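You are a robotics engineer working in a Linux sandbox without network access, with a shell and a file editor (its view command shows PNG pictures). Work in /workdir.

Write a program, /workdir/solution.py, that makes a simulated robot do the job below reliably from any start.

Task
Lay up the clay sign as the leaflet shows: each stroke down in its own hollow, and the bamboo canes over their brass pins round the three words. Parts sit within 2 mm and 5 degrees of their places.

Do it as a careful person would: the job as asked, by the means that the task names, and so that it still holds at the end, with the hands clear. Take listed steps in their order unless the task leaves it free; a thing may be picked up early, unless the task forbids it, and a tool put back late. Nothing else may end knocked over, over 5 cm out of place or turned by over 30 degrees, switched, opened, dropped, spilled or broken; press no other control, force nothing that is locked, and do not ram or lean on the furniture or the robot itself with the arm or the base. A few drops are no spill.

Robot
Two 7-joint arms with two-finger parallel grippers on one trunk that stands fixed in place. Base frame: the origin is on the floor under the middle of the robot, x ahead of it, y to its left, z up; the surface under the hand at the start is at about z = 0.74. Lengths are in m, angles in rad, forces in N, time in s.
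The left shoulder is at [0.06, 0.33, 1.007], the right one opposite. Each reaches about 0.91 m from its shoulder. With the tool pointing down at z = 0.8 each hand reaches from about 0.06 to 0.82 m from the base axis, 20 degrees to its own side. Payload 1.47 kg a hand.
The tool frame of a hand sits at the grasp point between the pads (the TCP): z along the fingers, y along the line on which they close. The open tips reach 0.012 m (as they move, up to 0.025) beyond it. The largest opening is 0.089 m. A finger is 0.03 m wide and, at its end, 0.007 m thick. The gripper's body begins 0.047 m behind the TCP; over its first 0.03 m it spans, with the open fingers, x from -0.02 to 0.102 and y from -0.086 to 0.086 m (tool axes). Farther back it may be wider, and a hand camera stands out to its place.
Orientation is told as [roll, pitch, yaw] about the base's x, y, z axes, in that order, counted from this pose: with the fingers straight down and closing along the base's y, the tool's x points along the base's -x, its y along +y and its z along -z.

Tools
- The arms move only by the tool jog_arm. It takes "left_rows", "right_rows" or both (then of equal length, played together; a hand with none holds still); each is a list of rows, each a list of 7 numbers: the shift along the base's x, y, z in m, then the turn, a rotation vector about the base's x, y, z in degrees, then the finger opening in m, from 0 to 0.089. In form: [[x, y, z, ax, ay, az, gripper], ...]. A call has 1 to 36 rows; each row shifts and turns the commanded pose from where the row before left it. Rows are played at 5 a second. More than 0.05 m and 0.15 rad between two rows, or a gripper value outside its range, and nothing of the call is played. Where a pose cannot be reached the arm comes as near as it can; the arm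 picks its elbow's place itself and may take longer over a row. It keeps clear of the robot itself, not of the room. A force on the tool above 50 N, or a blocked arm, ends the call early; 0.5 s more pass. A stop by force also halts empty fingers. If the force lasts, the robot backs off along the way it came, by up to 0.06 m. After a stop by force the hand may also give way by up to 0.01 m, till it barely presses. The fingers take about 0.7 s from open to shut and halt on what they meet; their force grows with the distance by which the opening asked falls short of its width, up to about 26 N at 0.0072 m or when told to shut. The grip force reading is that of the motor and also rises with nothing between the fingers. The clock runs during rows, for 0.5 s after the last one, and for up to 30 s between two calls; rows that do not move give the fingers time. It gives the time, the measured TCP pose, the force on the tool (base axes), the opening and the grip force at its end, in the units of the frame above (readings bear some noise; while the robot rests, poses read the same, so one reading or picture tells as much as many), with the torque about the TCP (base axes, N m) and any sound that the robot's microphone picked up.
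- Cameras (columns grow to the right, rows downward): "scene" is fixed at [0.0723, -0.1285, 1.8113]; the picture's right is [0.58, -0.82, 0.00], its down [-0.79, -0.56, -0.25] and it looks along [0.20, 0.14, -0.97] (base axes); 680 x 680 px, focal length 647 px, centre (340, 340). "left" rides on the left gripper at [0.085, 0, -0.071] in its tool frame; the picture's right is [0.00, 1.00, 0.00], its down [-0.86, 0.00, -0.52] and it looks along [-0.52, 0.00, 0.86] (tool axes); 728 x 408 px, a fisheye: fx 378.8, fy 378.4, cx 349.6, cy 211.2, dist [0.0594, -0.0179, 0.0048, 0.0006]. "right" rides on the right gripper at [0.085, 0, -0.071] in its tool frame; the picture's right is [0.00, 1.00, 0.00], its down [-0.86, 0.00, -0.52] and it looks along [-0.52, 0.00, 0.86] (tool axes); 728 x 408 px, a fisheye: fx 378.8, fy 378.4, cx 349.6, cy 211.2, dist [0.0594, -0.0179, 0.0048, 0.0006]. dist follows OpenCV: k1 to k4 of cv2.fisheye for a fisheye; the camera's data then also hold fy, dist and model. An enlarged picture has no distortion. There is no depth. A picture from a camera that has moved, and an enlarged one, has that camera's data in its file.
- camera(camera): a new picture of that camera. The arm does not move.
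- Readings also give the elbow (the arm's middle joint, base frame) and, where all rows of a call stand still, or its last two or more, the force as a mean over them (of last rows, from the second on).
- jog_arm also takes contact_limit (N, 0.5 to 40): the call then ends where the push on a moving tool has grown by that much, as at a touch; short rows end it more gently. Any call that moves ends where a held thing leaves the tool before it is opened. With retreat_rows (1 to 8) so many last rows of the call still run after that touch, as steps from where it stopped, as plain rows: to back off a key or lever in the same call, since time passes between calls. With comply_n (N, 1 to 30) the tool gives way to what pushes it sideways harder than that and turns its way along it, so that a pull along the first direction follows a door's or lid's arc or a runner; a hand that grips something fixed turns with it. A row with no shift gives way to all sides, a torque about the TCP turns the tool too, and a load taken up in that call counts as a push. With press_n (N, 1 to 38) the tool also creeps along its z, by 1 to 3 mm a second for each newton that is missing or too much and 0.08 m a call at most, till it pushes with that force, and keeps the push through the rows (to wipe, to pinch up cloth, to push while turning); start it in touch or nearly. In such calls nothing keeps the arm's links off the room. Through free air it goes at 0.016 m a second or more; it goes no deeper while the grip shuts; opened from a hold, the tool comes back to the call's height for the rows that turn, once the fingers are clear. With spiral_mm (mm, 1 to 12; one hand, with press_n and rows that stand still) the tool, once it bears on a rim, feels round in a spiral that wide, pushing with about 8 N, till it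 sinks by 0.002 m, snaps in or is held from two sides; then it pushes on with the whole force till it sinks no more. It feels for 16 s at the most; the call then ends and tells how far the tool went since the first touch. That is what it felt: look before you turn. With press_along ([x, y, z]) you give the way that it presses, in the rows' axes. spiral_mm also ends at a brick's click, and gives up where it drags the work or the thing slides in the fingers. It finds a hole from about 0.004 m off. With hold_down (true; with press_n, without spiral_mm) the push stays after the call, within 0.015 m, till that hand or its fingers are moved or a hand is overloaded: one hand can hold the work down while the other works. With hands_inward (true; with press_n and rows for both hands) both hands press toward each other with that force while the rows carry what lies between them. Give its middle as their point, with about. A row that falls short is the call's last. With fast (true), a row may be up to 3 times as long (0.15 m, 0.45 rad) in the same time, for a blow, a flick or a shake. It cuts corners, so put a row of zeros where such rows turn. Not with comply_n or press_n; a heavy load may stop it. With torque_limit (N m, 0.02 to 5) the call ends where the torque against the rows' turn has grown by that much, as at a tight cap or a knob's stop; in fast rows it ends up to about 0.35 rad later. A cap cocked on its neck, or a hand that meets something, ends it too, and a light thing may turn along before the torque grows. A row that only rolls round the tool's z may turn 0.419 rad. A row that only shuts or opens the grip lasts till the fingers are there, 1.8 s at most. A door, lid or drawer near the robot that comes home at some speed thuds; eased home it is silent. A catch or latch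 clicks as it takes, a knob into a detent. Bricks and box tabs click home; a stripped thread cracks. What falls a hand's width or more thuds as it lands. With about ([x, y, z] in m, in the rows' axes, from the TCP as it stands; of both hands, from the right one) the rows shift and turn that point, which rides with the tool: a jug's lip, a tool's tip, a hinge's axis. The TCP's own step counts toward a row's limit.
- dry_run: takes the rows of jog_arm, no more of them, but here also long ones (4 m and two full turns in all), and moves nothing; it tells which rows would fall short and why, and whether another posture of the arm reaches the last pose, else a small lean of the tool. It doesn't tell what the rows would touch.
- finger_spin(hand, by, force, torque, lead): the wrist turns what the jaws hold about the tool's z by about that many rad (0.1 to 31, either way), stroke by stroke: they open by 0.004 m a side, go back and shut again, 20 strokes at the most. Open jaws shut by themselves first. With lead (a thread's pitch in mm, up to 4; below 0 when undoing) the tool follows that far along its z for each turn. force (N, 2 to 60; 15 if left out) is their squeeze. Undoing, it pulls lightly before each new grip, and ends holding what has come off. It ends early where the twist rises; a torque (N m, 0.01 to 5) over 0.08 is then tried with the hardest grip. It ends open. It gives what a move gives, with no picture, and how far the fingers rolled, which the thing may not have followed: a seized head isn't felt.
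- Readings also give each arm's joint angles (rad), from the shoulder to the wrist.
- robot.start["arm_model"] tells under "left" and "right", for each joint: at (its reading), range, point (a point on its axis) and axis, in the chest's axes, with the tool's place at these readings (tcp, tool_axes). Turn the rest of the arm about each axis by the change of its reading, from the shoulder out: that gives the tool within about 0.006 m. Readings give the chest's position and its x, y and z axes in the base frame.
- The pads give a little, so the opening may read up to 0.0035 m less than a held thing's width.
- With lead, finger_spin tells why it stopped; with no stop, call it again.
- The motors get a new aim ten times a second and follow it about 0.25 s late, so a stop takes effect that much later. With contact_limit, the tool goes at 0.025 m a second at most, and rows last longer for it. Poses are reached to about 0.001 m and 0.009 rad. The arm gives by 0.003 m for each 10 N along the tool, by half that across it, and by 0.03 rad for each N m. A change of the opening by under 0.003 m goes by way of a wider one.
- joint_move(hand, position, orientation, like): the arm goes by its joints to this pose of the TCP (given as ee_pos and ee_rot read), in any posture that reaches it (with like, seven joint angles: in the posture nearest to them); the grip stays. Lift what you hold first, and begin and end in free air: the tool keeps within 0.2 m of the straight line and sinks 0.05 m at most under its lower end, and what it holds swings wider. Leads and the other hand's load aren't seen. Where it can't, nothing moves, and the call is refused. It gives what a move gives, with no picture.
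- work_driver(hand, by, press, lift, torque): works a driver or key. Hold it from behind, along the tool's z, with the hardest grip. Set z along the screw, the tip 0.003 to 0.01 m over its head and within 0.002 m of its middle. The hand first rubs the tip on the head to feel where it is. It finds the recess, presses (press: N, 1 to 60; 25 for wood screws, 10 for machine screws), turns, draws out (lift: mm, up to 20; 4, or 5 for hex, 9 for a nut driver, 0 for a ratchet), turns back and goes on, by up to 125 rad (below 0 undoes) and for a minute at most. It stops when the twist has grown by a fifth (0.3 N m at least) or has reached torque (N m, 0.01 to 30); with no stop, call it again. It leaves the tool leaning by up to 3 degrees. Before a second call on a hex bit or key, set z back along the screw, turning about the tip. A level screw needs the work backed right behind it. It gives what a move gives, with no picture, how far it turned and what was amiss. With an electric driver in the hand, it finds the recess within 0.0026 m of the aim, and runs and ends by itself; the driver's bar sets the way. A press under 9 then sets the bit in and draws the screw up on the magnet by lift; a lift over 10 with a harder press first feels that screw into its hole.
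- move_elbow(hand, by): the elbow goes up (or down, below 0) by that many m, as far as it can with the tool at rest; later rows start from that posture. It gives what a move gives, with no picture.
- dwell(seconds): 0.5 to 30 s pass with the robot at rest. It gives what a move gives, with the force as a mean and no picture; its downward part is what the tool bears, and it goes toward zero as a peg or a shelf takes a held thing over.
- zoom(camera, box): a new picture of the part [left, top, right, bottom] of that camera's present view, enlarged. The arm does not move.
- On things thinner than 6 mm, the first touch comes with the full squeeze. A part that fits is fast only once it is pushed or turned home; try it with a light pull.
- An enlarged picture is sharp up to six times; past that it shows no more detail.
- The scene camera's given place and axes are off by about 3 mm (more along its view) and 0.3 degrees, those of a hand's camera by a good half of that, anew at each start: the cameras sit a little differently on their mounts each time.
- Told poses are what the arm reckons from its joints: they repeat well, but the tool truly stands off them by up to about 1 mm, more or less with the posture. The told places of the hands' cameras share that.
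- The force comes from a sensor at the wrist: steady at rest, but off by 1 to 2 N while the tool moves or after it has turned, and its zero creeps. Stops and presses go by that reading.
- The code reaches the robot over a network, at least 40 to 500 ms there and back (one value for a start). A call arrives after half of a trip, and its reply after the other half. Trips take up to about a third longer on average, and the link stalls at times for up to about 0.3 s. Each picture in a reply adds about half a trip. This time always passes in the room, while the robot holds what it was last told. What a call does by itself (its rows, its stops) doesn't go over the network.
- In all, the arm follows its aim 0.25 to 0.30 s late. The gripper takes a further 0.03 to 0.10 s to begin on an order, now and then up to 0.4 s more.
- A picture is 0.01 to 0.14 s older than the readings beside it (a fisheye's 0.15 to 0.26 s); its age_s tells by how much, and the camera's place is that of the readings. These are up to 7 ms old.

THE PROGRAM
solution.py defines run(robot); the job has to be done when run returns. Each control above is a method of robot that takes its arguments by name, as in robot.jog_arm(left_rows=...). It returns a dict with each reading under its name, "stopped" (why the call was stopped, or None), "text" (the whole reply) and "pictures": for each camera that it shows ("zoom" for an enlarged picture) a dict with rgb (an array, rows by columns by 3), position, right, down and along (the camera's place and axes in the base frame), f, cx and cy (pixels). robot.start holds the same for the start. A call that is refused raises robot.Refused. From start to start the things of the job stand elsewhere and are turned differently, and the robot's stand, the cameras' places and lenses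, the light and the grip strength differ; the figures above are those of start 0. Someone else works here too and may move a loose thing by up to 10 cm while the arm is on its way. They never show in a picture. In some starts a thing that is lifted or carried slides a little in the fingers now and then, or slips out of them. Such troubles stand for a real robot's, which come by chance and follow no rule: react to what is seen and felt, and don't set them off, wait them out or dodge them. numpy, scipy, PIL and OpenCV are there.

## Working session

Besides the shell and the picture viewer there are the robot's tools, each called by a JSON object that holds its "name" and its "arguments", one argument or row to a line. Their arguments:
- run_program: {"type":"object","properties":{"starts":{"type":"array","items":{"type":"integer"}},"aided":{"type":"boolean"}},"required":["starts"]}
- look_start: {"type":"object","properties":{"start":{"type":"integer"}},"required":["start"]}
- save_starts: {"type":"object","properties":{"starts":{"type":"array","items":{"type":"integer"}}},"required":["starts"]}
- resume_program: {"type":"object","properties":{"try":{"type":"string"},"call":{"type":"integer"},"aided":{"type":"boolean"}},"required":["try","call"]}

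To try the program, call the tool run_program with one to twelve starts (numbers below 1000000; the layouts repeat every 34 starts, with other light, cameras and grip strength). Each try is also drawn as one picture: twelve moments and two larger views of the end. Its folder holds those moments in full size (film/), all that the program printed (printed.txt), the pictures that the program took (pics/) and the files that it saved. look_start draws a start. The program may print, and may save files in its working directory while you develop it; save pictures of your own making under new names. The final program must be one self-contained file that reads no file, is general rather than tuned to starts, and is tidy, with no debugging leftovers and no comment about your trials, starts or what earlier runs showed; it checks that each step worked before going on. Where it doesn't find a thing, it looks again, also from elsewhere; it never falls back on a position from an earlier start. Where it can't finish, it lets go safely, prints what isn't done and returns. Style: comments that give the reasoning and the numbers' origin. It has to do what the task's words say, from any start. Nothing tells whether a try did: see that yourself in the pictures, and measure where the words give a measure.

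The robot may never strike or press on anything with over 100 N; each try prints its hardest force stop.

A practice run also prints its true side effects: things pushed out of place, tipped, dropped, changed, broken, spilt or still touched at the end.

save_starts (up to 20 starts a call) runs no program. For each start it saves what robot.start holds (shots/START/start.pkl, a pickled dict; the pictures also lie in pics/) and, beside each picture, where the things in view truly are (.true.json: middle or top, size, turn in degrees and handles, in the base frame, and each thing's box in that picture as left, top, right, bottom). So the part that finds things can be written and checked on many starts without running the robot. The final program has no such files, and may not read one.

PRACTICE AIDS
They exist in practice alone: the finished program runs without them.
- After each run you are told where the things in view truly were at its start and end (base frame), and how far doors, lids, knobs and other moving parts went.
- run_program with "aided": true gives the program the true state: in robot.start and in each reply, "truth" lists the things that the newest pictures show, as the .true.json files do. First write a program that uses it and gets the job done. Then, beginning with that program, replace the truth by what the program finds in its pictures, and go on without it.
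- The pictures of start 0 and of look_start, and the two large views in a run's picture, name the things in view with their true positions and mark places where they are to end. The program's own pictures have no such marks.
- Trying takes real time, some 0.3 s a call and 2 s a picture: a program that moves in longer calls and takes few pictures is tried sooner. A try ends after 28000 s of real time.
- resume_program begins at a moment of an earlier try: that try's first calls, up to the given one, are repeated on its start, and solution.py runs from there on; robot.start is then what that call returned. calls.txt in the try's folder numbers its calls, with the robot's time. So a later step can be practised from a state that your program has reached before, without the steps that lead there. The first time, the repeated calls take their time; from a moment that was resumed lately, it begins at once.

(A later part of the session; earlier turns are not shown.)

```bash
    """The same for the rims of the sign's white tiles and of their hollows."""
    points, normals = sighted(RIMS, frame, view)
'''+s[b:].replace("if not seen.any():","if not len(points):",1)
s=s.replace("Fit(partial(rim_gaps, RIMS), frame","Fit(rim_gaps, frame")
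open('/workdir/w/src/c_view.py','w').write(s)
s=open('/workdir/w/src/b_model.py').read()
s=s.replace("return at_height(points, TILE_TOP), at_height(normals, 0)","return at_height(points, TILE_TOP), at_height(normals, 0), np.cross(Z, at_height(normals, 0))")
s=s.replace("tiles, with normals that point off the white.","tiles, normals that point off the white, and tangents.")
open('/workdir/w/src/b_model.py','w').write(s)
s=open('/workdir/w/src/e_arm.py').read()
s=s.replace("edges = [((15 * MM, way * side, z * MM), -way * Y) for way in (-1, 1) for z in range(18)]","edges = [((15 * MM, way * side, z * MM), way * Y, Z) for way in (-1, 1) for z in range(18)]").replace("22 * MM), -Z)","22 * MM), Z, Y)")
s=s.replace('''    lattice = np.array([at for at in product(np.linspace(0, 1, 9), repeat=3)
                        if np.isin(at, (0, 1)).sum() >= 2])
''','''    lattice = np.indices((9, 9, 9)).reshape(3, -1).T / 8
    lattice = lattice[(lattice % 1 == 0).sum(1) >= 2]
''')
open('/workdir/w/src/e_arm.py','w').write(s)
E
cat > src/f_bench.py <<'E'

# ---------------------------------------------------------------------------
# What is known about the bench
# ---------------------------------------------------------------------------

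TABLE = 0.74  # from the task


class Part:
    def __init__(self, shape, frame):
        self.shape, self.pose = shape, frame

    @property
    def position(self):
        return self.pose[:3, 3]

    @property
    def points(self):
        return carry(self.pose, self.shape.skin)

    def rest(self, down=-Z):
        """Which of the shape's resting directions points most nearly down."""
        return max(self.shape.rests, key=lambda rest: self.pose[:3, :3] @ rest @ down)

    @property
    def upright(self):
        return self.rest()[2] == -1

    def levelled(self, limit=np.pi, down=-Z):
        """The pose laid flat, unless it is tilted by more than `limit`."""
        tilt = aligning(self.pose[:3, :3] @ self.rest(down), -Z)
        return turn(tilt, self.position) @ self.pose if length(tilt) <= limit else self.pose


class Bench:
    def __init__(self):
        self.sign = None
        self.loose = []  # parts posed in the base frame
        self.laid = []   # parts posed in the sign's frame
        self.spread = np.zeros((0, 3))  # wherever something has lain, there is bench
        self.leaflet = self.leaflet_foot = None

    @property
    def board(self):
        """The height of the work board that the sign lies on."""
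        return self.sign[2, 3] - SIGN_BASE

    def parts(self):
        return self.loose + [Part(part.shape, self.sign @ part.pose) for part in self.laid]

    def lacks(self, shape):
        return sum(part.shape is shape for part in self.loose + self.laid) < len(shape.homes)

    def on_sign(self, points):
        return (abs(carry(inverse(self.sign), points)[..., :2]) < SIGN_HALF).all(-1)

    def obstacles(self, near, without=None, tiles=True):
        """Points on everything low that the fingers could meet about a part."""
        fixed = [at_height(PINS, z) for z in (TILE_TOP, PIN_TOP)]
        if tiles:
            fixed += [RIMS[0], at_height(along_outline(rectangle(SIGN_HALF), 3 * MM)[0], 0)]
        points = np.vstack([carry(self.sign, np.vstack(fixed))]
                           + [part.points for part in self.parts() if part is not without])
        return points[KDTree(near.points).query(points)[0] < 45 * MM]

    def follow_sign(self, view):
        """Brings the sign's pose up to date; tells whether the view showed it."""
        fit = fit_sign(self.sign, [view], 5 * MM, spread=(0.01, (0.003, 0.003, 0.05)))
        found = fit.pose if fit.agreement > 0.7 and fit.count > 60 else search_sign(
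            view, self.sign[:3, 3] + TILE_TOP * Z)
        if found is not fit.pose: log("sign searched", fit.agreement, fit.count, None if found is None else show(found))  # DEV
        if found is not None:
            self.sign = turn(aligning(found[:3, 2], Z), found[:3, 3]) @ found
        return found is not None

    def measure_leaflet(self, view):
        """Narrows down the room that the leaflet takes by where bare wood shows round its foot.

        It stands behind the sign, leans back by 30 degrees and is 0.27 m high.
        """
        x, y, _ = self.sign[:3, 3]
        front, right, left = self.leaflet_foot or (x + SIGN_HALF[1], y - 0.3, y + 0.3)
        chart = Chart(view, np.array([x + SIGN_HALF[1] + 0.06, y, TABLE]), (0.06, 0.3), 2 * MM)
        white = (colour_score(chart.rgb, "white") > 0) & chart.seen
        across = np.flatnonzero(white.sum(0) > 0.4 * np.maximum(chart.seen.sum(0), 100))
        if len(across) > 8:
            possible = (white | ~chart.seen)[:, across[4:9]].mean(1) > 0.5
            bare = np.flatnonzero(np.convolve(possible, np.ones(5), "same") == 0)
            middle = len(possible) // 2
            low = chart.place((across[0] - 2, bare[bare < middle].max(initial=-2) + 2))
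            high = chart.place((0, bare[bare > middle].min(initial=2 * middle + 2) - 2))
            front, right, left = low[0], max(right, low[1]), min(left, high[1])
        self.leaflet_foot = front, right, left
        log("leaflet", np.array(self.leaflet_foot) - (x, y, y))  # DEV
        self.leaflet = Convex(np.array([(front + back, side, TABLE + up) for side in (right, left)
                                        for back, up in ((0, 0), (0.15, 0.27), (0.25, 0))]))

    def unexplained(self, chart, colour):
        """The patches of a colour that no known part accounts for, the chart's middle first."""
        mask = chart.coloured(colour)
        for part in self.parts():
            if part.shape.colour == colour:
                shadow = fill(chart.shadow(part.shape, part.pose), mask.shape)
                mask &= cv2.dilate(shadow, chart.disc(3 * MM)) == 0
        mask = cv2.morphologyEx(np.uint8(mask), cv2.MORPH_OPEN, chart.disc(1.5 * MM))
        count, labels, stats, middles = cv2.connectedComponentsWithStats(mask)
        thick = labels[cv2.erode(mask, chart.disc(18 * MM)) > 0]  # like a cloth, unlike a part
        order = np.argsort(length(middles - np.array(mask.shape[::-1]) / 2))
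        return [labels == label for label in order if label and label not in thick
                and stats[label, cv2.CC_STAT_AREA] * chart.step ** 2 > 90 * MM ** 2]

    def forget_missing(self, chart):
        """Drops the parts whose colour isn't where it should be."""
        masks = {colour: chart.coloured(colour) for colour in COLOURS}

        def gone(shape, frame):
            shadow = fill(chart.shadow(shape, frame), chart.seen.shape) > 0
            seen = shadow & chart.seen
            return seen.sum() > 0.7 * shadow.sum() and masks[shape.colour][seen].mean() < 0.4

        for part in self.parts():  # DEV
            if gone(part.shape, part.pose): log("forgets", part.shape.name, show(part.pose))  # DEV
        self.loose = [part for part in self.loose if not gone(part.shape, part.pose)]
        self.laid = [part for part in self.laid if not gone(part.shape, self.sign @ part.pose)]

    def recognise(self, view, points, colour):
        """The part that makes the patch of colour at the points, if any shape fits it."""
        middle = (points.min(0) + points.max(0)) / 2
        if self.on_sign(middle):  # it lies higher, so it is nearer along the line of sight
            middle += (view.eye - middle) * (SIGN_BASE + TILE_TOP) / (view.eye - middle)[2]
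        half = length(np.ptp(points, axis=0)) / 2 + 0.03
        chart = Chart(view, middle, half, max(0.7 * MM, half / 170))
        patches = self.unexplained(chart, colour)
        if not patches:
            return None
        best, best_score = None, 1.5  # right shapes get 1.6 to 2; buttons and print far less
        blank = chart.seen & ~chart.coloured(colour)
        scores = []  # DEV
        for shape, frame in guesses(chart, patches[0], colour)[:6]:
            fit = fit_part(shape, frame, [view], 3 * MM, spread=((0.02, 0.02, 5 * MM), 0.15))
            shadow = fill(chart.shadow(shape, fit.pose), blank.shape) > 0
            overlap = (shadow & patches[0]).sum() / (patches[0] | shadow & blank).sum()
            scores.append((round(fit.agreement + overlap, 2), shape.name, round(fit.agreement, 2), round(angle(fit.pose[:3, 2], Z) / DEG)))  # DEV
            if fit.agreement + overlap > best_score:
                best, best_score = Part(shape, fit.pose), fit.agreement + overlap
        if best_score < 1.75: log("doubt", colour, middle / MM, *sorted(scores)[::-1][:2], picture_number())  # DEV
        return best

    def right_way_up(self, part):
        """Of look-alike poses, the face-up one; what rolled off the board faces outward."""
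        up = Z + 0.5 * unit(part.position - self.sign[:3, 3])
        part.pose = max((part.pose @ twin for twin in part.shape.twins),
                        key=lambda frame: frame[:3, 2] @ up)

    def notice(self, arm):
        """Takes a picture and brings everything that it shows up to date."""
        view = arm.picture()
        self.follow_sign(view)
        if not self.laid:
            self.measure_leaflet(view)
        view.screens.append((pose(), self.leaflet))
        chart = Chart(view, np.r_[self.sign[:2, 3], self.board + 5 * MM], (0.45, 0.65), 1.5 * MM)
        self.forget_missing(chart)
        unseen = cv2.dilate(np.uint8(~chart.seen), chart.disc(3 * MM)) > 0
        for colour in COLOURS:
            for patch in self.unexplained(chart, colour):
                wanted = [shape for shape in SHAPES if shape.colour == colour and self.lacks(shape)]
                if not wanted or (patch & unseen).any():
                    continue
                points = np.array([chart.place(cell[::-1]) for cell in np.argwhere(patch)])
                part = self.recognise(arm.zoom(points, 15 * MM), points, colour)
                if part and part.shape in wanted:
                    self.right_way_up(part)
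                    self.loose.append(part)
                    self.spread = np.vstack([self.spread, part.points])
                    log_part("found", part, arm, quiet=True)  # DEV
E
sed -i 's/import ConvexHull/import ConvexHull, KDTree/' src/a_geom.py
python - <<'E'
s=open('/workdir/w/src/c_view.py').read()
s=s.replace('''    return np.log(70) - green''','''    if colour == "white":
        return np.minimum(cool - 0.17, green - np.log(70))
    return np.log(70) - green''')
open('/workdir/w/src/c_view.py','w').write(s)
E
cat > src/g_plan.py <<'E'

# ---------------------------------------------------------------------------
# Choosing grips and places. Costs are rough risks: 1 is worth a detour.
# ---------------------------------------------------------------------------

STANDOFF = 45 * MM   # parts are looked at from, and carried at, this height: a slip is no fall
FINGER_ROOM = 4 * MM   # on each side of a part as the fingers come down
RELEASE = 1.5 * MM     # on each side when letting go among other parts
DETOUR = 4.0           # the cost of setting a part down on the way and taking it anew

Grip = namedtuple("Grip", "tool width cost")  # the tool's pose in the part's frame


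def grips(shape, approach, bare):
    """The ways to close on a shape from a direction, leaving `bare` free beyond the tips."""
    found = []
    pad = FINGER_HALF - PAD_INSET
    for normal in (normal for normal in shape.normals if abs(normal @ approach) < 0.05):
        across = unit(np.cross(normal, approach))
        axes = pose(axes=np.c_[across, np.cross(approach, across), approach])
        x, y, z = carry(inverse(axes), shape.skin).T
        tip = min(z.max() - bare, z.min() + 25 * MM)
        x, y = x[z < tip - PAD_INSET], y[z < tip - PAD_INSET]
        for middle in np.linspace(x.min() - pad + 4 * MM, x.max() + pad - 4 * MM, 25):
            between = abs(x - middle) < pad
            if not between.any():
                continue
            sides = y[between].min(), y[between].max()
            width = sides[1] - sides[0]
            touched = [x[between & (abs(y - side) < 0.25 * MM)] for side in sides]
            # The pads must press opposite each other, or the part turns as they close;
            # where it widens past their edge, it is held by friction alone.
            opposed = min(map(max, touched)) - max(map(min, touched))
            widening = (np.ptp(y[abs(x - middle) < pad + 4 * MM]) - width) / (4 * MM)
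            if opposed < -0.5 * MM or widening > 0.45 or width > 0.07:
                continue
            lever = abs(min(map(max, touched)) - opposed / 2)
            cost = (lever / max(shape.radius, 0.04) + 2 * widening + width / 0.06
                    + 0.5 * max(1 - opposed / (10 * MM), 0)
                    + max(1 - max(map(np.ptp, touched)) / (20 * MM), 0))
            tool = axes @ pose((middle, np.mean(sides), tip - tip_reach(width)))
            found += [Grip(tool @ turn(roll * Z), width, cost) for roll in (0, np.pi)]
    return sorted(found, key=lambda grip: grip.cost)


def backed(tool, distance=STANDOFF):
    return tool @ pose(-distance * Z)


def raised(frame, height=STANDOFF):
    return pose(height * Z) @ frame


def crowding(clearance):
    """No cost from 4 mm of room upward, and 2 at a touch."""
    return 2 * max(1 - clearance / (4 * MM), 0) ** 2


def feasible(bench, arm, opening, *tools):
    return all(arm.reaches(tool) for tool in tools) and all(
        bench.leaflet.clearance(carry(tool, hand_points(opening))) > 8 * MM for tool in tools)


def cheapest(options, extra):
    """The (cost, choice) that is least once the costly extra(choice) has been added."""
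    best = np.inf, None
    for cost, choice in sorted(options, key=lambda option: option[0]):
        if cost >= best[0]:
            break
        best = min(best, (cost + extra(choice), choice), key=lambda option: option[0])
    return best


def plan_laying(bench, arm, start, goal, grip):
    """(cost, pose on the sign) for laying a part that is held by this grip."""
    there = Part(goal.shape, bench.sign @ goal.pose)
    opening = grip.width + 2 * RELEASE

    def cost(home):
        tool = bench.sign @ home @ grip.tool
        if angle(tool[:3, 2], -Z) > 6 * DEG or not feasible(bench, arm, opening, tool, raised(tool)):
            return np.inf
        room = hand_clearance(tool, opening, bench.obstacles(there, start, tiles=False))
        return crowding(room) + arm.effort(start.pose @ grip.tool, tool) if room > 0 else np.inf

    return cheapest([(0, goal.pose @ twin) for twin in goal.shape.twins], cost)


def plan_meeting(bench, shape, holds):
    """(cost, pose in the air) at which both arms, left first, can have their (arm, grip)."""
    left, right = (grip.tool for _, grip in holds)
    across = unit(right[:3, 2] - left[:3, 2])
    ahead = unit(np.cross(left[:3, 2] + right[:3, 2] + 0.01 * left[:3, 0], across))
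    facing = inverse(pose(axes=np.c_[ahead, across, np.cross(ahead, across)]))
    bulk = np.vstack([shape.points] + [carry(backed(grip.tool, back), hand_points(grip.width))
                                       for _, grip in holds for back in (0, STANDOFF)])
    best = np.inf, None
    for yaw, pitch in product(np.arange(-75, 76, 15) * DEG, np.arange(-180, 180, 30) * DEG):
        frame = pose((0.4, 0, 0)) @ turn(yaw * Z) @ turn(pitch * Y) @ facing
        frame = raised(frame, bench.board + STANDOFF - carry(frame, bulk)[:, 2].min())
        tools = [frame @ grip.tool for _, grip in holds]
        wrists = [carry(tool, -WRIST_BEHIND * Z) for tool in tools]
        if (max(tool[2, 2] for tool in tools) < 0.1 and wrists[0][1] - wrists[1][1] > 0.22
                and all(feasible(bench, arm, grip.width, tool, backed(tool, 2 * STANDOFF))
                        for (arm, grip), tool in zip(holds, tools))):
            cost = (0.3 * abs(yaw) + 3 * (frame[2, 3] - bench.board) + tools[0][2, 2] / 2 + 0.5
                    + sum(arm.effort(tool, tool) for (arm, _), tool in zip(holds, tools)))
            best = min(best, (cost, frame), key=lambda option: option[0])
    return best


def plan_passing(bench, giver, taker, shape, grip):
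    """(cost, the taker's grip, pose in the air) for taking a held part over from its top."""
    given = carry(grip.tool, hand_points(grip.width + 2 * FINGER_ROOM))
    given = np.vstack([given, carry(grip.tool, hand_points(grip.width))])
    for other in grips(shape, -Z, shape.bare):
        # The taker's camera must not have to look through the giver's fingers.
        hidden = (carry(grip.tool, tip_reach(0) * Z) - other.tool[:3, 3]) @ other.tool[:3, 0] > 0
        if not hidden and all(hand_clearance(other.tool, other.width + room, given) > 2 * MM
                              for room in (0, 2 * FINGER_ROOM)):
            cost, frame = plan_meeting(bench, shape, [(giver, grip), (taker, other)][::giver.outward])
            if frame is not None:
                room = hand_clearance(other.tool, other.width, given)
                return cost + other.cost + crowding(room), other, frame
    return np.inf, None, None


def leaning(grip, rest, shape):
    """The grip with the hand leant over, to reach farther or to keep off the leaflet."""
    floor = (shape.points @ rest).max() - 2 * MM
    for pitch, roll in product(np.arange(-30, 31, 7.5) * DEG, np.arange(-20, 21, 5) * DEG):
        tool = grip.tool @ turn((roll, pitch, 0), (tip_reach(grip.width) - 3 * MM) * Z)
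        sunk = max((carry(tool, hand_points(grip.width)) @ rest).max() - floor, 0)
        yield Grip(pose(-sunk * rest) @ tool, grip.width,
                   grip.cost + 2 * abs(pitch) + 8 * abs(roll) + sunk / (4 * MM))


def plan_pick(bench, arms, part, goal, chance):
    """The (arm, grip) to take a part with; chance() varies the choice after failures."""
    lying = part.levelled(4 * DEG)  # a smaller tilt is within the error of the pictures
    obstacles = bench.obstacles(part, without=part)

    def options(candidates):
        return [(grip.cost + arm.effort(arm.tool, lying @ grip.tool) + chance(), (arm, grip))
                for grip in candidates for arm in arms if arm.reaches(lying @ grip.tool)]

    def taking(choice):
        arm, grip = choice
        tool, opening = lying @ grip.tool, grip.width + 2 * FINGER_ROOM
        if not feasible(bench, arm, opening, tool, backed(tool), raised(tool)):
            return np.inf
        return crowding(hand_clearance(tool, opening, obstacles))

    def taking_on(choice):
        (arm, grip), cost = choice, taking(choice)
        if cost == np.inf:
            return cost
        if part.upright:
            return cost + min(plan_laying(bench, arm, part, goal, grip)[0], DETOUR)
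        return cost + min(plan_passing(bench, arm, arms[arm is arms[0]], part.shape, grip)[0],
                          3 * DETOUR)

    square = grips(part.shape, part.rest(), part.shape.bare if part.upright else 2 * MM)
    choice = cheapest(options(square), taking_on)[1]
    if choice is None:
        by_heading = {tuple(grip.tool[:3, 0].round(2)): grip for grip in square[::-1]}
        choice = cheapest(options(leant for grip in by_heading.values()
                                  for leant in leaning(grip, part.rest(), part.shape)), taking)[1]
    if choice is None:
        raise Hitch("neither hand can reach it")
    return choice


def plan_spot(bench, arm, next_arms):
    """A pose on the board for the held part, with room round it and in reach of a next arm."""
    step, corner, size = 4 * MM, np.array([0, -0.8]), (400, 250)

    def cells(points):
        return np.clip((points[..., :2] - corner) / step, 0, np.array(size[::-1]) - 1)

    def area(points):
        return fill([cv2.convexHull(np.float32(cells(points)))], size)

    plate = carry(bench.sign, at_height(rectangle(SIGN_HALF), 0))
    free = area(np.vstack([bench.spread, plate]))
    free[:, int(cells(plate)[:, 0].max()):] = 0  # the board ends close behind the sign
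    for points in [plate] + [part.points for part in bench.loose]:
        free &= ~area(points)
    room = cv2.distanceTransform(free, cv2.DIST_L2, 3) * step
    spots = at_height(np.argwhere(room[::3, ::3] > 0.01)[:, ::-1] * 3 * step + corner, 0)

    shape = arm.load.shape
    flat = pose(axes=Part(shape, arm.tool @ arm.load.pose).levelled(down=arm.tool[:3, 2])[:3, :3])
    flat = raised(flat, bench.board - carry(flat, shape.points)[:, 2].min())
    options = []
    for yaw in np.arange(-180, 180, 15) * DEG:
        frame = turn(yaw * Z) @ flat
        covered = cells(spots[:, None] + carry(frame, shape.skin[::23])).astype(int)
        least = room[covered[..., 1], covered[..., 0]].min(1)
        costs = (10 * np.maximum(1 - least / 0.035, 0) ** 2 + 0.1 * abs(yaw)
                 + 3 * length((spots - bench.sign[:3, 3])[:, :2]))
        options += [(cost, pose(spot) @ frame) for cost, spot in zip(costs, spots)]

    def reach(frame):
        tool = frame @ inverse(arm.load.pose)
        if not feasible(bench, arm, arm.width + 2 * FINGER_ROOM, tool, raised(tool)):
            return np.inf
        above = pose(frame[:3, 3] + 0.1 * Z) @ turn(np.pi * Z) @ DOWNWARD
        return 0 if any(other.reaches(above) for other in next_arms) else 2 * DETOUR

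    return cheapest(options, reach)[1]
E
cat > src/h_job.py <<'E'

# ---------------------------------------------------------------------------
# The job
# ---------------------------------------------------------------------------

LOOKOUT = 0.32  # height of the TCP over the table for wide views; it clears the leaflet
TRIES = 10      # for each part; a detour or a second look counts as one


class Job:
    def __init__(self, robot):
        readings = dict(robot.start)
        self.arms = [Arm(robot, side, readings) for side in ("left", "right")]
        self.bench = Bench()
        self.goals = [Part(shape, home) for shape in SHAPES for home in shape.homes]
        self.random = np.random.default_rng(0)

    def other(self, arm):
        return self.arms[arm is self.arms[0]]

    # Getting about

    def travel(self, arm, target, alone=True):
        """Goes to a pose in free air; hand and load turn only well before the leaflet."""
        if alone:
            self.park(self.other(arm))
        front, right, left = self.bench.leaflet_foot or (np.inf, 0, 0)
        sweep = length(arm.load.points[:, :2]).max() if arm.load else 0
        limit = front - max(0.06, sweep)
        way = [target]
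        if length(arm.tool[:3, 3] - target[:3, 3]) + 0.1 * length(
                turn_between(arm.tool, target)) > 0.04:
            way = [arm.tool.copy(), target.copy(), target]
            for stop in way[:2]:
                if stop[0, 3] > front:  # beside the leaflet: keep off its side as well
                    stop[1, 3] += 0.03 * np.sign(stop[1, 3] - (right + left) / 2)
                stop[0, 3] = max(min(stop[0, 3], limit), 0.3)  # nearer, the arms' columns
        arm.move(*way)

    def park(self, arm):
        """Raises a hand before and outside its shoulder, with its camera ahead or aside."""
        place = arm.shoulder + (0.26, 0.1 * arm.outward, -0.02)
        if length(arm.tool[:3, 3] - place) > 0.01:
            spin = np.clip(arm.spin(arm.tool), 0.5 * np.pi, 1.5 * np.pi)
            self.travel(arm, arm.unspun(pose(place) @ DOWNWARD) @ turn(spin * Z), alone=False)

    def look_out(self, point, headings, height=LOOKOUT):
        """Brings the handiest camera over a point, facing one of the headings."""
        options = []
        for arm, heading, back in product(self.arms, headings, np.arange(0, 0.4, 0.02)):
            # The camera is 85 mm behind the TCP and sees best 22 degrees ahead of itself.
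            ahead = (height + 0.07) * np.tan(22 * DEG) - 0.085
            tool = pose((*point[:2], TABLE + height)) @ turn(heading * Z) @ pose(-ahead * X)
            tool = pose(back * unit((0.4, 0, TABLE + height) - tool[:3, 3])) @ tool @ DOWNWARD
            free = self.bench.leaflet is None or feasible(self.bench, arm, arm.width, tool)
            if arm.reaches(tool) and free and not self.other(arm).load:
                options.append((20 * back + arm.effort(arm.tool, tool)
                                - 3 * arm.outward * tool[1, 3], (arm, tool)))
        arm, tool = min(options, key=lambda option: option[0])[1]
        self.travel(arm, tool)
        return arm

    # Finding things

    def find_sign(self):
        """Looks for the sign from where the hands are, then from all over the bench."""
        middle = np.array([0.5, 0, TABLE + SIGN_BASE + TILE_TOP])
        places = [None, None] + list(product((0.5, 0.7, 0.35), (0.1, -0.25, 0.4)))
        for index, place in enumerate(places):
            arm = self.look_out(place, [np.pi * (index % 2)]) if place else self.arms[index]
            self.bench.sign = search_sign(arm.picture(), middle)
            if self.bench.sign is not None:
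                return
        raise Hitch("the sign is not to be found")

    def search(self, shapes, near=None):
        """Looks about till none of these shapes is missing: near a point, then everywhere."""
        x, y, _ = self.bench.sign[:3, 3]
        quarters = np.arange(4) * np.pi / 2
        lookouts = [] if near is None else [(near, quarters)]
        lookouts += [((x + ahead, y + side * aside), [heading * side * DEG])
                     for round_ in (((-0.13, 0.2, 180), (0.08, 0.2, 0)),
                                    ((0.2, 0.36, -90), (-0.15, 0.4, 90), (-0.25, 0.1, 180)),
                                    ((0, 0.15, -90), (0.2, 0.4, 45), (0, 0.45, 180)))
                     for side in (1, -1) for ahead, aside, heading in round_]
        for point, headings in lookouts:
            self.bench.notice(self.look_out(point, headings))
            if not any(map(self.bench.lacks, shapes)):
                return

    def inspect(self, arm, part, tool, screens=()):
        """Measures a part from beside `tool` and then from `tool`; tells whether it is there.

        The second view is last so that little time passes before the grip.
        """
        other = self.other(arm)
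        hand = carry(other.tool, hand_points(other.width))
        asides = [tool @ pose((x * MM, y * MM, 0))
                  for x, y in ((-30, 80), (-30, -80), (30, 80), (30, -80), (-60, 0), (60, 0))]
        asides = [raised(aside, max(tool[2, 3] - aside[2, 3], 0)) for aside in asides]
        asides = [aside for aside in asides if feasible(self.bench, arm, arm.opening, aside)
                  and hand_clearance(aside, arm.opening, hand) > 15 * MM]
        views = []
        for stop in asides[:1] + [tool]:
            if views or screens:
                arm.move(stop, rest=3)
            else:
                self.travel(arm, stop)
            views.append(arm.zoom(part.points, 12 * MM))
            views[-1].screens += screens
        # From afar a bar on its side looks much like an upright one, so all rolls are tried.
        rolled = [part.pose @ turn(quarter * np.pi / 2 * part.shape.chord) for quarter in range(4)]
        fits = [fit_part(part.shape, frame, views, 6 * MM, spread=(0.01, 0.1), slack=0.3 * MM)
                for frame in rolled[:1 if screens else 4]]
        fit = min(fits, key=lambda fit: fit.misfit)
        part.pose = fit.pose
        log_part(f"inspect {[round(f.agreement, 2) for f in fits]} sw{fit.swell / MM:.2f}", part, arm)  # DEV
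        keep("inspect", part.shape, fit, views, rolled[0])  # DEV
        return fit.agreement > 0.65

    # Handling

    def close_on(self, arm, part, grip, tool):
        """Goes in from the standoff and shuts the fingers on a part."""
        for target, step in ((backed(tool, 14 * MM), 5 * MM), (tool, 2 * MM)):
            short = arm.feel(target, step)
            if short > 5 * MM:
                raise Hitch("something is in the fingers' way")
        load = Part(part.shape, inverse(arm.tool) @ part.pose)
        log("at grip", show(inverse(tool) @ arm.tool))  # DEV
        arm.grip(0)
        log(f"closed {arm.width / MM:.1f} of {grip.width / MM:.1f}", arm.readings[arm.side + "_ft_force"])  # DEV
        if not -4.5 * MM < arm.width - grip.width < 2.5 * MM:  # the pads give by up to 3.5 mm
            arm.grip(grip.width + 2 * FINGER_ROOM)
            raise Hitch("the fingers missed it")
        arm.load, arm.load_width = load, grip.width

    def pick(self, part, goal, failures):
        """Takes a loose part up. Each closer look may change the best grip."""
        def plan():
            return plan_pick(self.bench, self.arms, part, goal, partial(
                np.random.default_rng(failures).uniform, 0, 0.4 * failures))

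        arm, grip = plan()
        for _ in range(4):
            looking = arm
            arm.opening = grip.width + 2 * FINGER_ROOM
            if not self.inspect(arm, part, backed(part.levelled(4 * DEG) @ grip.tool)):
                raise Hitch("it isn't where it was")
            arm, grip = plan()
            tool = part.levelled(4 * DEG) @ grip.tool
            log("plan", arm.side, f"w{grip.width / MM:.1f} c{grip.cost:.2f} spin{arm.spin(tool) / DEG:.0f}", show(grip.tool @ DOWNWARD))  # DEV
            if (arm is looking and length(backed(tool)[:3, 3] - arm.tool[:3, 3]) < 15 * MM
                    and length(turn_between(arm.tool, tool)) < 8 * DEG):
                break
        else:
            raise Hitch("no steady view of it")
        arm.opening = grip.width + 2 * FINGER_ROOM
        self.close_on(arm, part, grip, tool)
        self.bench.loose.remove(part)
        arm.move(raised(arm.tool), step=15 * MM, rest=0)
        return arm

    def held_grip(self, arm):
        if arm.width < arm.load_width - 5 * MM:
            raise Hitch("it slipped out of the fingers")
        return Grip(inverse(arm.load.pose), arm.load_width, 0)

    def let_go(self, arm, room):
        arm.load = None
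        arm.grip(arm.load_width + 2 * room)
        arm.move(backed(arm.tool, 12 * MM), backed(arm.tool), step=12 * MM)

    def pass_over(self, giver):
        """Turns a part face up: the other hand takes it from its top. Returns who holds it."""
        taker, shape = self.other(giver), giver.load.shape
        _, grip, frame = plan_passing(self.bench, giver, taker, shape, self.held_grip(giver))
        if grip is None:
            return giver
        meeting = frame @ inverse(giver.load.pose)
        log("meeting", show(frame), show(grip.tool @ DOWNWARD), giver.spin(meeting) / DEG, taker.spin(frame @ grip.tool) / DEG)  # DEV
        giver.move(raised(giver.tool, max(meeting[2, 3] - giver.tool[2, 3], 0)), rest=0)
        self.travel(giver, meeting)
        taker.opening = grip.width + 2 * FINGER_ROOM
        self.travel(taker, backed(frame @ grip.tool, 3 * STANDOFF), alone=False)
        part = Part(shape, giver.tool @ giver.load.pose)
        try:
            if not self.inspect(taker, part, backed(frame @ grip.tool), giver.screens()):
                raise Hitch("it has moved in the fingers")
            self.close_on(taker, part, grip, part.pose @ grip.tool)
            self.let_go(giver, FINGER_ROOM)
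        finally:
            empty = taker if giver.load else giver
            empty.move(backed(empty.tool, 2 * STANDOFF), rest=0)
        return taker

    def set_down(self, arm, goal):
        """Puts the held part on a free spot from which it can be taken to its goal."""
        above = pose(carry(self.bench.sign, goal.position) + STANDOFF * Z) @ turn(np.pi * Z)
        next_arms = [each for each in self.arms if each.reaches(above @ DOWNWARD)]
        frame = plan_spot(self.bench, arm, next_arms or self.arms)
        tool = frame @ inverse(arm.load.pose)
        log("set down at", show(frame))  # DEV
        self.travel(arm, raised(tool))
        if arm.feel(raised(tool, 6 * MM), 5 * MM) < 3 * MM:
            arm.feel(raised(tool, -10 * MM), 1.5 * MM, force=3)
        self.bench.loose.append(Part(arm.load.shape, arm.tool @ arm.load.pose))
        self.let_go(arm, FINGER_ROOM)

    # Laying a part

    def sight(self, arm, home, resting=False):
        """The move that would take the held part from where it is to its home.

        Part and sign are measured in one picture, so the errors of the arm and
        of the camera's mount cancel. One picture tells little about distance;
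        that comes from how the part was gripped or, if it is resting, from
        the height of what it rests on.
        """
        self.held_grip(arm)
        shape, bench = arm.load.shape, self.bench
        view = arm.zoom(carry(arm.tool, [(15 * MM, 0, tip_reach(0))]), 60 * MM)
        sign = fit_sign(bench.sign, [view], 2.5 * MM, spread=(3 * MM, (0.003, 0.003, 0.01)))
        expected = arm.tool @ arm.load.pose
        if resting:
            foot = carry(inverse(sign.pose) @ expected, shape.points)[:, 2].min()
            expected = raised(expected, np.clip(shape.entry - foot, -2 * MM, 2 * MM))
        for reach, spread in ((3 * MM, ((3 * MM, 3 * MM, 0.3 * MM), (0.02, 0.02, 0.15))),
                              (10 * MM, ((0.01, 0.01, 2 * MM), 0.15))):
            part = fit_part(shape, expected, [view], reach, spread=spread)
            if part.agreement > 0.7:
                break
        keep("sight", shape, part, [view], expected, sign)  # DEV
        log(f"sight s{sign.agreement:.2f}/{sign.count} p{part.agreement:.2f}/{part.count} sw{part.swell / MM:.2f} moved", show(inverse(arm.tool) @ part.pose @ inverse(arm.load.pose) @ pose(arm.load.position)) - np.r_[arm.load.position / MM, 0, 0, 0], "off", show(inverse(sign.pose @ home) @ part.pose), picture_number())  # DEV
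        if min(sign.agreement, part.agreement) < 0.55:
            raise Hitch("part and sign can't be made out together")
        bench.sign = sign.pose
        arm.load.pose = inverse(arm.tool) @ part.pose
        return sign.pose @ home @ inverse(part.pose)

    def insert(self, arm, home):
        """Lines the held part up just over its hollow or pins, and lowers it in."""
        shape = arm.load.shape
        hover = shape.entry + 2 * MM
        seated = self.bench.sign @ home @ inverse(arm.load.pose)
        arm.feel(raised(seated, hover + 2 * MM), 5 * MM)
        for attempt in range(5):
            for _ in range(5):
                arm.move(raised(seated, hover), step=4 * MM)
                remaining = self.sight(arm, home)
                seated = remaining @ arm.tool
                points = carry(arm.tool, arm.load.points)
                if length((carry(remaining, points) - points)[:, :2]).max() < 0.45 * MM:
                    break
            short = arm.feel(raised(seated, -1 * MM), 1 * MM) - 1 * MM
            log(f"insert short {short / MM:.1f}", show(inverse(seated) @ arm.tool), arm.readings[arm.side + "_ft_force"])  # DEV
            if short < 3 * MM:
                return
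            seated = self.sight(arm, home, resting=True) @ arm.tool
        raise Hitch("it doesn't go in")

    def seated(self, view, goal):
        """Whether a view shows the part in its place, well inside the task's 2 mm and 5 degrees."""
        sign = fit_sign(self.bench.sign, [view], 3 * MM, spread=(3 * MM, (0.003, 0.003, 0.01)))
        home = sign.pose @ goal.pose
        fit = fit_part(goal.shape, home, [view], 2 * MM,
                       spread=((3 * MM, 3 * MM, 0.2 * MM), (0.01, 0.01, 0.1)))
        distance, turned = goal.shape.apart(home, fit.pose)
        log(f"seated? {goal.shape.name} s{sign.agreement:.2f} p{fit.agreement:.2f}", show(inverse(home) @ fit.pose))  # DEV
        keep("seated", goal.shape, fit, [view], home, sign)  # DEV
        return fit.agreement > 0.5 and distance < 1.6 * MM and turned < 4.5 * DEG

    def lay(self, arm, goal):
        """Takes the held part to its place if this grip allows; tells whether it did."""
        def plan():
            held = Part(goal.shape, arm.tool @ arm.load.pose)
            return plan_laying(self.bench, arm, held, goal, self.held_grip(arm))[1]

        for _ in range(4):
            home = plan()
            if home is None:
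                return False
            before = self.bench.sign
            self.travel(arm, raised(before @ home @ inverse(arm.load.pose), 35 * MM))
            if not self.bench.follow_sign(arm.picture()):
                self.bench.notice(self.look_out(before[:3, 3], np.arange(4) * np.pi / 2))
            elif length((self.bench.sign @ home - before @ home)[:3, 3]) < 6 * MM:
                break
        else:
            raise Hitch("the sign is not to be seen")
        self.insert(arm, home)
        self.let_go(arm, RELEASE)
        points = carry(self.bench.sign, goal.points)
        if not self.seated(arm.zoom(points, 45 * MM), goal):
            raise Hitch("it doesn't lie right")
        self.bench.laid.append(goal)
        return True

    def attempt(self, goal, failures):
        """One go at bringing a part nearer to its goal."""
        bench = self.bench
        there = carry(bench.sign, goal.position)
        parts = [part for part in bench.loose if part.shape is goal.shape]
        part = min(parts, key=lambda part: length(part.position - there))
        log("=====", goal.shape.name, f"try {failures}")  # DEV
        try:
            arm = self.pick(part, goal, failures)
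            if not part.upright:
                arm = self.pass_over(arm)
            if not self.lay(arm, goal):
                self.set_down(arm, goal)
            return True
        except Hitch as hitch:
            print(f"{goal.shape.name}: {hitch}; looking again")
            if part in bench.loose:
                bench.loose.remove(part)
            self.search([goal.shape], near=self.free_hands(goal))
            return False

    def free_hands(self, goal):
        """Backs the hands off and sets down what they hold. Returns where the lower one was."""
        where = min((arm.tool[:3, 3] for arm in self.arms), key=lambda place: place[2])
        for arm in self.arms:
            low = self.bench.board + STANDOFF + 0.03 - arm.tool[2, 3]
            if low > 0:
                arm.play(arm.rows(arm.tool, backed(arm.tool, low), 15 * MM))
            if arm.load and arm.width < arm.load_width - 5 * MM:
                arm.load = None
        for arm in self.arms:
            if arm.load:
                self.set_down(arm, goal)
        return where

    def check(self):
        """Looks at the whole sign once more; what isn't in its place is no longer laid."""
        arm = self.look_out(self.bench.sign[:3, 3], [0, np.pi], height=0.2)
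        self.bench.follow_sign(arm.picture())
        self.bench.laid = [goal for goal in self.bench.laid if self.seated(
            arm.zoom(carry(self.bench.sign, goal.points), 45 * MM), goal)]

    def work(self):
        for arm in self.arms:
            arm.wood = wood_colour(Chart(arm.picture(), np.array([0.5, 0, TABLE]), 0.4, 4 * MM))
            arm.calibrate()
            arm.opening = 10 * MM  # nearly shut, the fingers hide least
        self.find_sign()
        self.search(SHAPES)
        for _ in range(3):
            for goal in self.goals:
                if SKIP(goal): continue  # DEV
                failures = 0
                for _ in range(TRIES):
                    if goal in self.bench.laid:
                        break
                    if not any(part.shape is goal.shape for part in self.bench.loose):
                        self.search([goal.shape])
                    if not any(part.shape is goal.shape for part in self.bench.loose):
                        break
                    failures += not self.attempt(goal, failures)
            self.check()
            if all(goal in self.bench.laid or SKIP(goal) for goal in self.goals): break  # DEV
            if len(self.bench.laid) == len(self.goals):
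                break


def run(robot):
    job = Job(robot)
    begin(robot, job)  # DEV
    try:
        job.work()
    except (Hitch, robot.Refused) as trouble:
        print(f"Stopped: {trouble}")
    finally:  # DEV
        finish()  # DEV
    for arm in job.arms:
        job.park(arm)
    missing = [goal.shape.name for goal in job.goals if goal not in job.bench.laid]
    print("Not in place: " + ", ".join(missing) if missing else "The sign is laid up.")
E
cat > devlog.py <<'E'

import pickle, time
np.set_printoptions(suppress=True, linewidth=250, precision=1, legacy='1.25')
DEVS = dict(n=0, kept=[], truth=[])
def show(T): return np.r_[T[:3,3]*1000, Rotation.from_matrix(T[:3,:3]).as_euler('xyz', degrees=True)]
def log(*a):
    if 'job' in DEVS: print(f"{DEVS['job'].arms[0].readings['time']:.0f}", *a)
def picture_number(): return f"#{DEVS['n']}"
def SKIP(goal): return ONLY is not None and not any(o in goal.shape.name for o in ONLY(DEVS['job']))
def begin(robot, job):
    DEVS['job'] = job; DEVS['t'] = time.time()
    class R:
        def __getattr__(s, k):
            f = getattr(robot, k)
            def g(**kw):
                r = f(**kw)
                if k in ('camera', 'zoom'):
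                    DEVS['n'] += 1
                    if r.get('truth'): DEVS['truth'] = r['truth']
                if 'sound' in r['text'] or 'thud' in r['text']: log('SOUND', [l for l in r['text'].split('\n') if 'sound' in l or 'thud' in l])
                return r
            return g
    for arm in job.arms: arm.robot = R()
    old = Arm.view
    def view(self, picture):
        v = old(self, picture); v.meta = ({k: picture[k] for k in picture if k != 'rgb'}, self.mount, self.wood, self.tool, self.width, DEVS['n']); return v
    Arm.view = view
def log_part(tag, part, arm, quiet=False):
    P = carry(part.pose, part.shape.points); lo, hi = part.shape.points.min(0), part.shape.points.max(0); c = carry(part.pose, (lo + hi) / 2)
    T = [t for t in DEVS['truth'] if part.shape.colour in t['name']]
    err = ''
    if T:
        t = min(T, key=lambda t: length(t['centre'] - c)); e = (c - t['centre']) / MM
        if length(e) < 30: err = f"err {e} tilt {t['tilt']}"
    if not quiet or not part.upright: log(tag, part.shape.name, show(part.pose), err, picture_number())
def keep(tag, shape, fit, views, prior, sign=None):
    DEVS['kept'].append(dict(tag=tag, shape=shape.name, pose=fit.pose, prior=prior, agreement=fit.agreement, views=[v.meta for v in views], sign=sign and sign.pose,
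        hands=[(a.tool, a.width) for a in DEVS['job'].arms], time=DEVS['job'].arms[0].readings['time']))
def finish():
    pickle.dump(DEVS['kept'], open('kept.pkl', 'wb'))
    log('real', round(time.time() - DEVS['t']), 'cpu', round(time.process_time()), 'pictures', DEVS['n'], [np.array(a.readings[a.side + '_joint angles']) for a in DEVS['job'].arms])
E
cat > build.py <<'E'
import sys,glob
# build.py final | build.py [only-expression]
parts=[open(f).read().strip('\n') for f in sorted(glob.glob('/workdir/w/src/*.py'))]
s='\n\n\n'.join(parts)+'\n'
if sys.argv[1:]==['final']: s=''.join(l for l in s.splitlines(True) if not l.rstrip().endswith('# DEV'))
else: s+=open('/workdir/w/devlog.py').read()+'ONLY = '+('lambda job: '+sys.argv[1] if sys.argv[1:] else 'None')+'\n'
compile(s,'solution.py','exec');open('/workdir/solution.py','w').write(s);print(len(s.splitlines()),'lines')
E
python - <<'E'
s=open('/workdir/w/core.py').read()
s=s.replace("np.set_printoptions","exec(open('/workdir/w/devlog.py').read())\nnp.set_printoptions",1).replace("rim_gaps(shape,frame,v,reach)","rim_gaps(frame,v,reach)")
open('/workdir/w/core.py','w').write(s)
E
cat > t4.py <<'E'
from core import *
import time
d=pickle.load(open('../shots/15/start.pkl','rb'))
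class Rb: start=d
job=Job(Rb);b=job.bench
v=View(d['pictures']['left'],wood=(1.03,1,.7));v.screens=job.arms[0].screens()
b.sign=search_sign(v,np.array([0.5,0,0.753]));b.follow_sign(v);DEVS['job']=job;b.measure_leaflet(v)
for g in job.goals:
    p=Part(g.shape,pose((0.33,0.1,0.753))@turn(np.pi/2*Z));b.loose=[p];t=time.time()
    arm,grip=plan_pick(b,job.arms,p,g,lambda:0);c,home=plan_laying(b,arm,p,g,grip)
    room=hand_clearance(b.sign@home@grip.tool,grip.width+3*MM,b.obstacles(Part(g.shape,b.sign@g.pose),p,False))
    G=grips(g.shape,-Z,g.shape.bare)
    print(g.shape.name,arm.side,f'w{grip.width/MM:.1f} cost {grip.cost:.2f} (best {G[0].cost:.2f} of {len(G)}) lay {c:.2f} room {room/MM:.1f}',show(grip.tool@DOWNWARD),f'{time.time()-t:.2f}s')
    b.laid.append(g)
b.laid=[]
for g in job.goals[:12]+job.goals[-1:]:
  for rest in g.shape.rests[1:3]:
    p=Part(g.shape,pose((0.33,0.1,0.753))@turn(np.pi/2*Z)@turn(aligning(rest,-Z)));b.loose=[p];t=time.time()
    arm,grip=plan_pick(b,job.arms,p,g,lambda:0);t=time.time()-t;c,o,f=plan_passing(b,arm,job.other(arm),g.shape,grip)
    print(g.shape.name,rest,arm.side,f'w{grip.width/MM:.1f} cost {grip.cost:.2f} pass {c:.2f}',o and f'w{o.width/MM:.1f} {o.cost:.2f} {show(f)}',f'{t:.1f}s')
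E
timeout 500 python t4.py
```

```text
0 leaflet [ 0.12 -0.22  0.22]
angled green stroke left w10.7 cost 0.27 (best 0.27 of 96) lay 0.32 room 12.2 [10.1  -9.17 23.2   0.    0.    0.48] 0.14s
long green stroke left w10.9 cost 0.18 (best 0.18 of 100) lay 0.33 room 7.5 [  0.    0.   23.2   0.    0.  -90. ] 0.18s
short green stroke right w10.9 cost 0.34 (best 0.18 of 100) lay 0.06 room 4.2 [ -0.    -5.91  23.2    0.     0.   -90.02] 0.20s
angled blue stroke right w29.7 cost 1.20 (best 1.20 of 76) lay 0.34 room 17.1 [  -5.02    0.     22.89    0.      0.   -110.  ] 0.29s
hooked blue stroke left w10.1 cost 1.17 (best 0.24 of 56) lay 0.56 room 2.7 [  0.99  43.37  23.2    0.     0.   -90.43] 0.92s
curved blue stroke left w13.4 cost 1.07 (best 0.74 of 114) lay 0.34 room 8.9 [  8.66  -6.3   23.2    0.     0.   -37.1 ] 0.23s
short blue stroke right w12.3 cost 1.04 (best 0.95 of 150) lay 0.34 room 4.0 [   5.37    4.18   23.2     0.      0.   -130.62] 0.55s
long red stroke right w11.7 cost 0.93 (best 0.93 of 42) lay 0.34 room 20.8 [  8.1   24.98  23.2    0.     0.   -90.89] 0.35s
curved red stroke left w12.9 cost 0.75 (best 0.75 of 82) lay 0.37 room 12.4 [ -2.27   1.32  23.2    0.     0.   -37.72] 0.15s
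short red stroke right w12.4 cost 0.98 (best 0.98 of 150) lay 0.34 room 6.7 [   1.34   -0.52   23.2     0.      0.   -124.8 ] 0.46s
drop red stroke right w17.2 cost 1.00 (best 1.00 of 140) lay 0.33 room 4.6 [  -8.27   -2.55   23.2     0.      0.   -156.43] 1.27s
short cane left w12.0 cost 0.20 (best 0.20 of 50) lay 0.17 room 3.9 [ 0.   0.  21.2  0.   0.   0. ] 0.07s
short cane left w12.0 cost 0.80 (best 0.20 of 50) lay 0.18 room 7.0 [-33.3   0.   21.2   0.    0.    0. ] 0.72s
short cane right w12.0 cost 0.20 (best 0.20 of 50) lay 0.18 room 4.7 [   0.     0.    21.2    0.     0.  -180. ] 0.15s
short cane right w12.0 cost 0.20 (best 0.20 of 50) lay 0.18 room 10.4 [   0.     0.    21.2    0.     0.  -180. ] 0.14s
long cane left w12.0 cost 0.29 (best 0.20 of 50) lay 0.09 room 5.3 [17.22  0.   21.2   0.    0.    0.  ] 0.21s
long cane left w12.0 cost 0.29 (best 0.20 of 50) lay 0.04 room 4.4 [17.22  0.   21.2   0.    0.    0.  ] 0.23s
angled green stroke [0. 0. 1.] right w10.7 cost 0.39 pass 1.40 w10.5 0.53 [400.     0.   867.13 -90.    29.52   0.  ] 21.8s
angled green stroke [ 0.01 -1.    0.  ] left w10.4 cost 0.72 pass 0.74 w10.7 0.27 [400.     0.   805.8   45.     0.34  -0.34] 10.1s
long green stroke [0. 0. 1.] right w10.9 cost 0.71 pass 1.31 w10.9 0.44 [400.     0.   844.74 -90.   -90.     0.  ] 20.3s
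long green stroke [-1. -0.  0.] right w14.0 cost 0.75 pass 0.83 w10.9 0.44 [400.     0.   801.74  -0.57 -45.   -89.59] 9.9s
short green stroke [0. 0. 1.] right w10.9 cost 0.52 pass 1.32 w10.9 0.52 [400.     0.   844.74 -90.   -89.98   0.  ] 22.7s
short green stroke [-1.  0.  0.] right w14.0 cost 0.59 pass 0.84 w10.9 0.52 [400.     0.   801.79  -0.6  -45.   -89.56] 11.9s
angled blue stroke [0. 0. 1.] left w29.7 cost 1.20 pass 2.34 w9.0 1.50 [400.     0.   857.86  90.    40.     0.  ] 25.5s
angled blue stroke [ 0.63 -0.77  0.  ] right w14.0 cost 0.48 pass 1.90 w9.0 1.50 [400.     0.   813.34  14.78  50.52 135.16] 8.5s
hooked blue stroke [0. 0. 1.] right w10.1 cost 0.94 pass 1.04 w10.6 0.24 [400.     0.   843.65 -90.   -89.57   0.  ] 13.3s
hooked blue stroke [-0.39 -0.92  0.  ] left w14.0 cost 0.55 pass 0.75 w10.7 0.34 [400.     0.   815.04  30.63 -44.87  23.15] 5.0s
curved blue stroke [0. 0. 1.] left w40.9 cost 1.75 pass 1.58 w12.7 0.74 [400.     0.   857.22  90.    57.72   0.  ] 32.9s
curved blue stroke [ 0.85 -0.53  0.  ] right w14.0 cost 0.49 pass 2.17 w13.4 1.53 [400.     0.   818.95  -8.83  51.69 105.35] 10.8s
short blue stroke [0. 0. 1.] left w12.3 cost 1.73 pass 2.44 w9.9 1.52 [ 400.      0.    844.1   -90.    -49.38 -180.  ] 53.8s
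short blue stroke [-0.76  0.65  0.  ] right w14.0 cost 0.52 pass 2.25 w12.3 1.84 [400.     0.   801.38 -33.37 -32.15 -39.34] 13.9s
long red stroke [0. 0. 1.] right w11.7 cost 0.93 pass 2.24 w8.7 1.42 [400.     0.   851.27  90.    64.32 180.  ] 11.1s
long red stroke [-0.92  0.39  0.  ] right w14.0 cost 0.40 pass 1.33 w11.7 0.93 [400.     0.   807.22 -21.75 -40.42 -58.78] 7.5s
curved red stroke [0. 0. 1.] left w42.9 cost 2.01 pass 1.60 w12.9 0.75 [400.     0.   858.34  90.    58.15   0.  ] 32.4s
curved red stroke [ 0.85 -0.53  0.  ] right w14.0 cost 0.46 pass 2.00 w13.5 1.56 [400.     0.   826.91  -9.48  51.64 104.57] 11.8s
short red stroke [0. 0. 1.] left w12.4 cost 1.65 pass 1.81 w9.8 1.01 [ 400.      0.    844.11  -90.    -55.2  -180.  ] 52.4s
short red stroke [-0.82  0.57  0.  ] right w14.0 cost 0.47 pass 1.97 w12.4 1.65 [400.     0.   801.37 -30.07 -35.21 -45.29] 11.7s
drop red stroke [0. 0. 1.] right w10.2 cost 2.19 pass 2.56 w13.0 1.69 [400.     0.   844.51  90.   -77.71 180.  ] 38.6s
drop red stroke [-0.98 -0.21  0.  ] right w14.0 cost 1.04 pass 2.15 w13.0 1.69 [ 400.      0.    815.47   45.67  -29.22 -127.66] 16.4s
short cane [0. 1. 0.] left w14.0 cost 0.92 pass 0.52 w12.0 0.20 [400.     0.   802.03 -45.    -0.41 180.  ] 6.3s
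short cane [-0. -1. -0.] left w14.0 cost 0.92 pass 0.64 w12.0 0.20 [400.     0.   825.07  45.   -30.41  -0.  ] 7.8s
long cane [0. 1. 0.] left w14.0 cost 0.50 pass 0.52 w12.0 0.20 [400.     0.   801.94 -45.    -0.41 180.  ] 4.2s
long cane [-0. -1. -0.] left w14.0 cost 0.50 pass 0.76 w12.0 0.20 [400.     0.   802.67  45.    -0.41  45.  ] 5.2s<sys>:0: UserWarning: Gimbal lock detected. Setting third angle to zero since it is not possible to uniquely determine all angles.
```

```bash
cd /workdir/w; python build.py
```

```text
1679 lines
```

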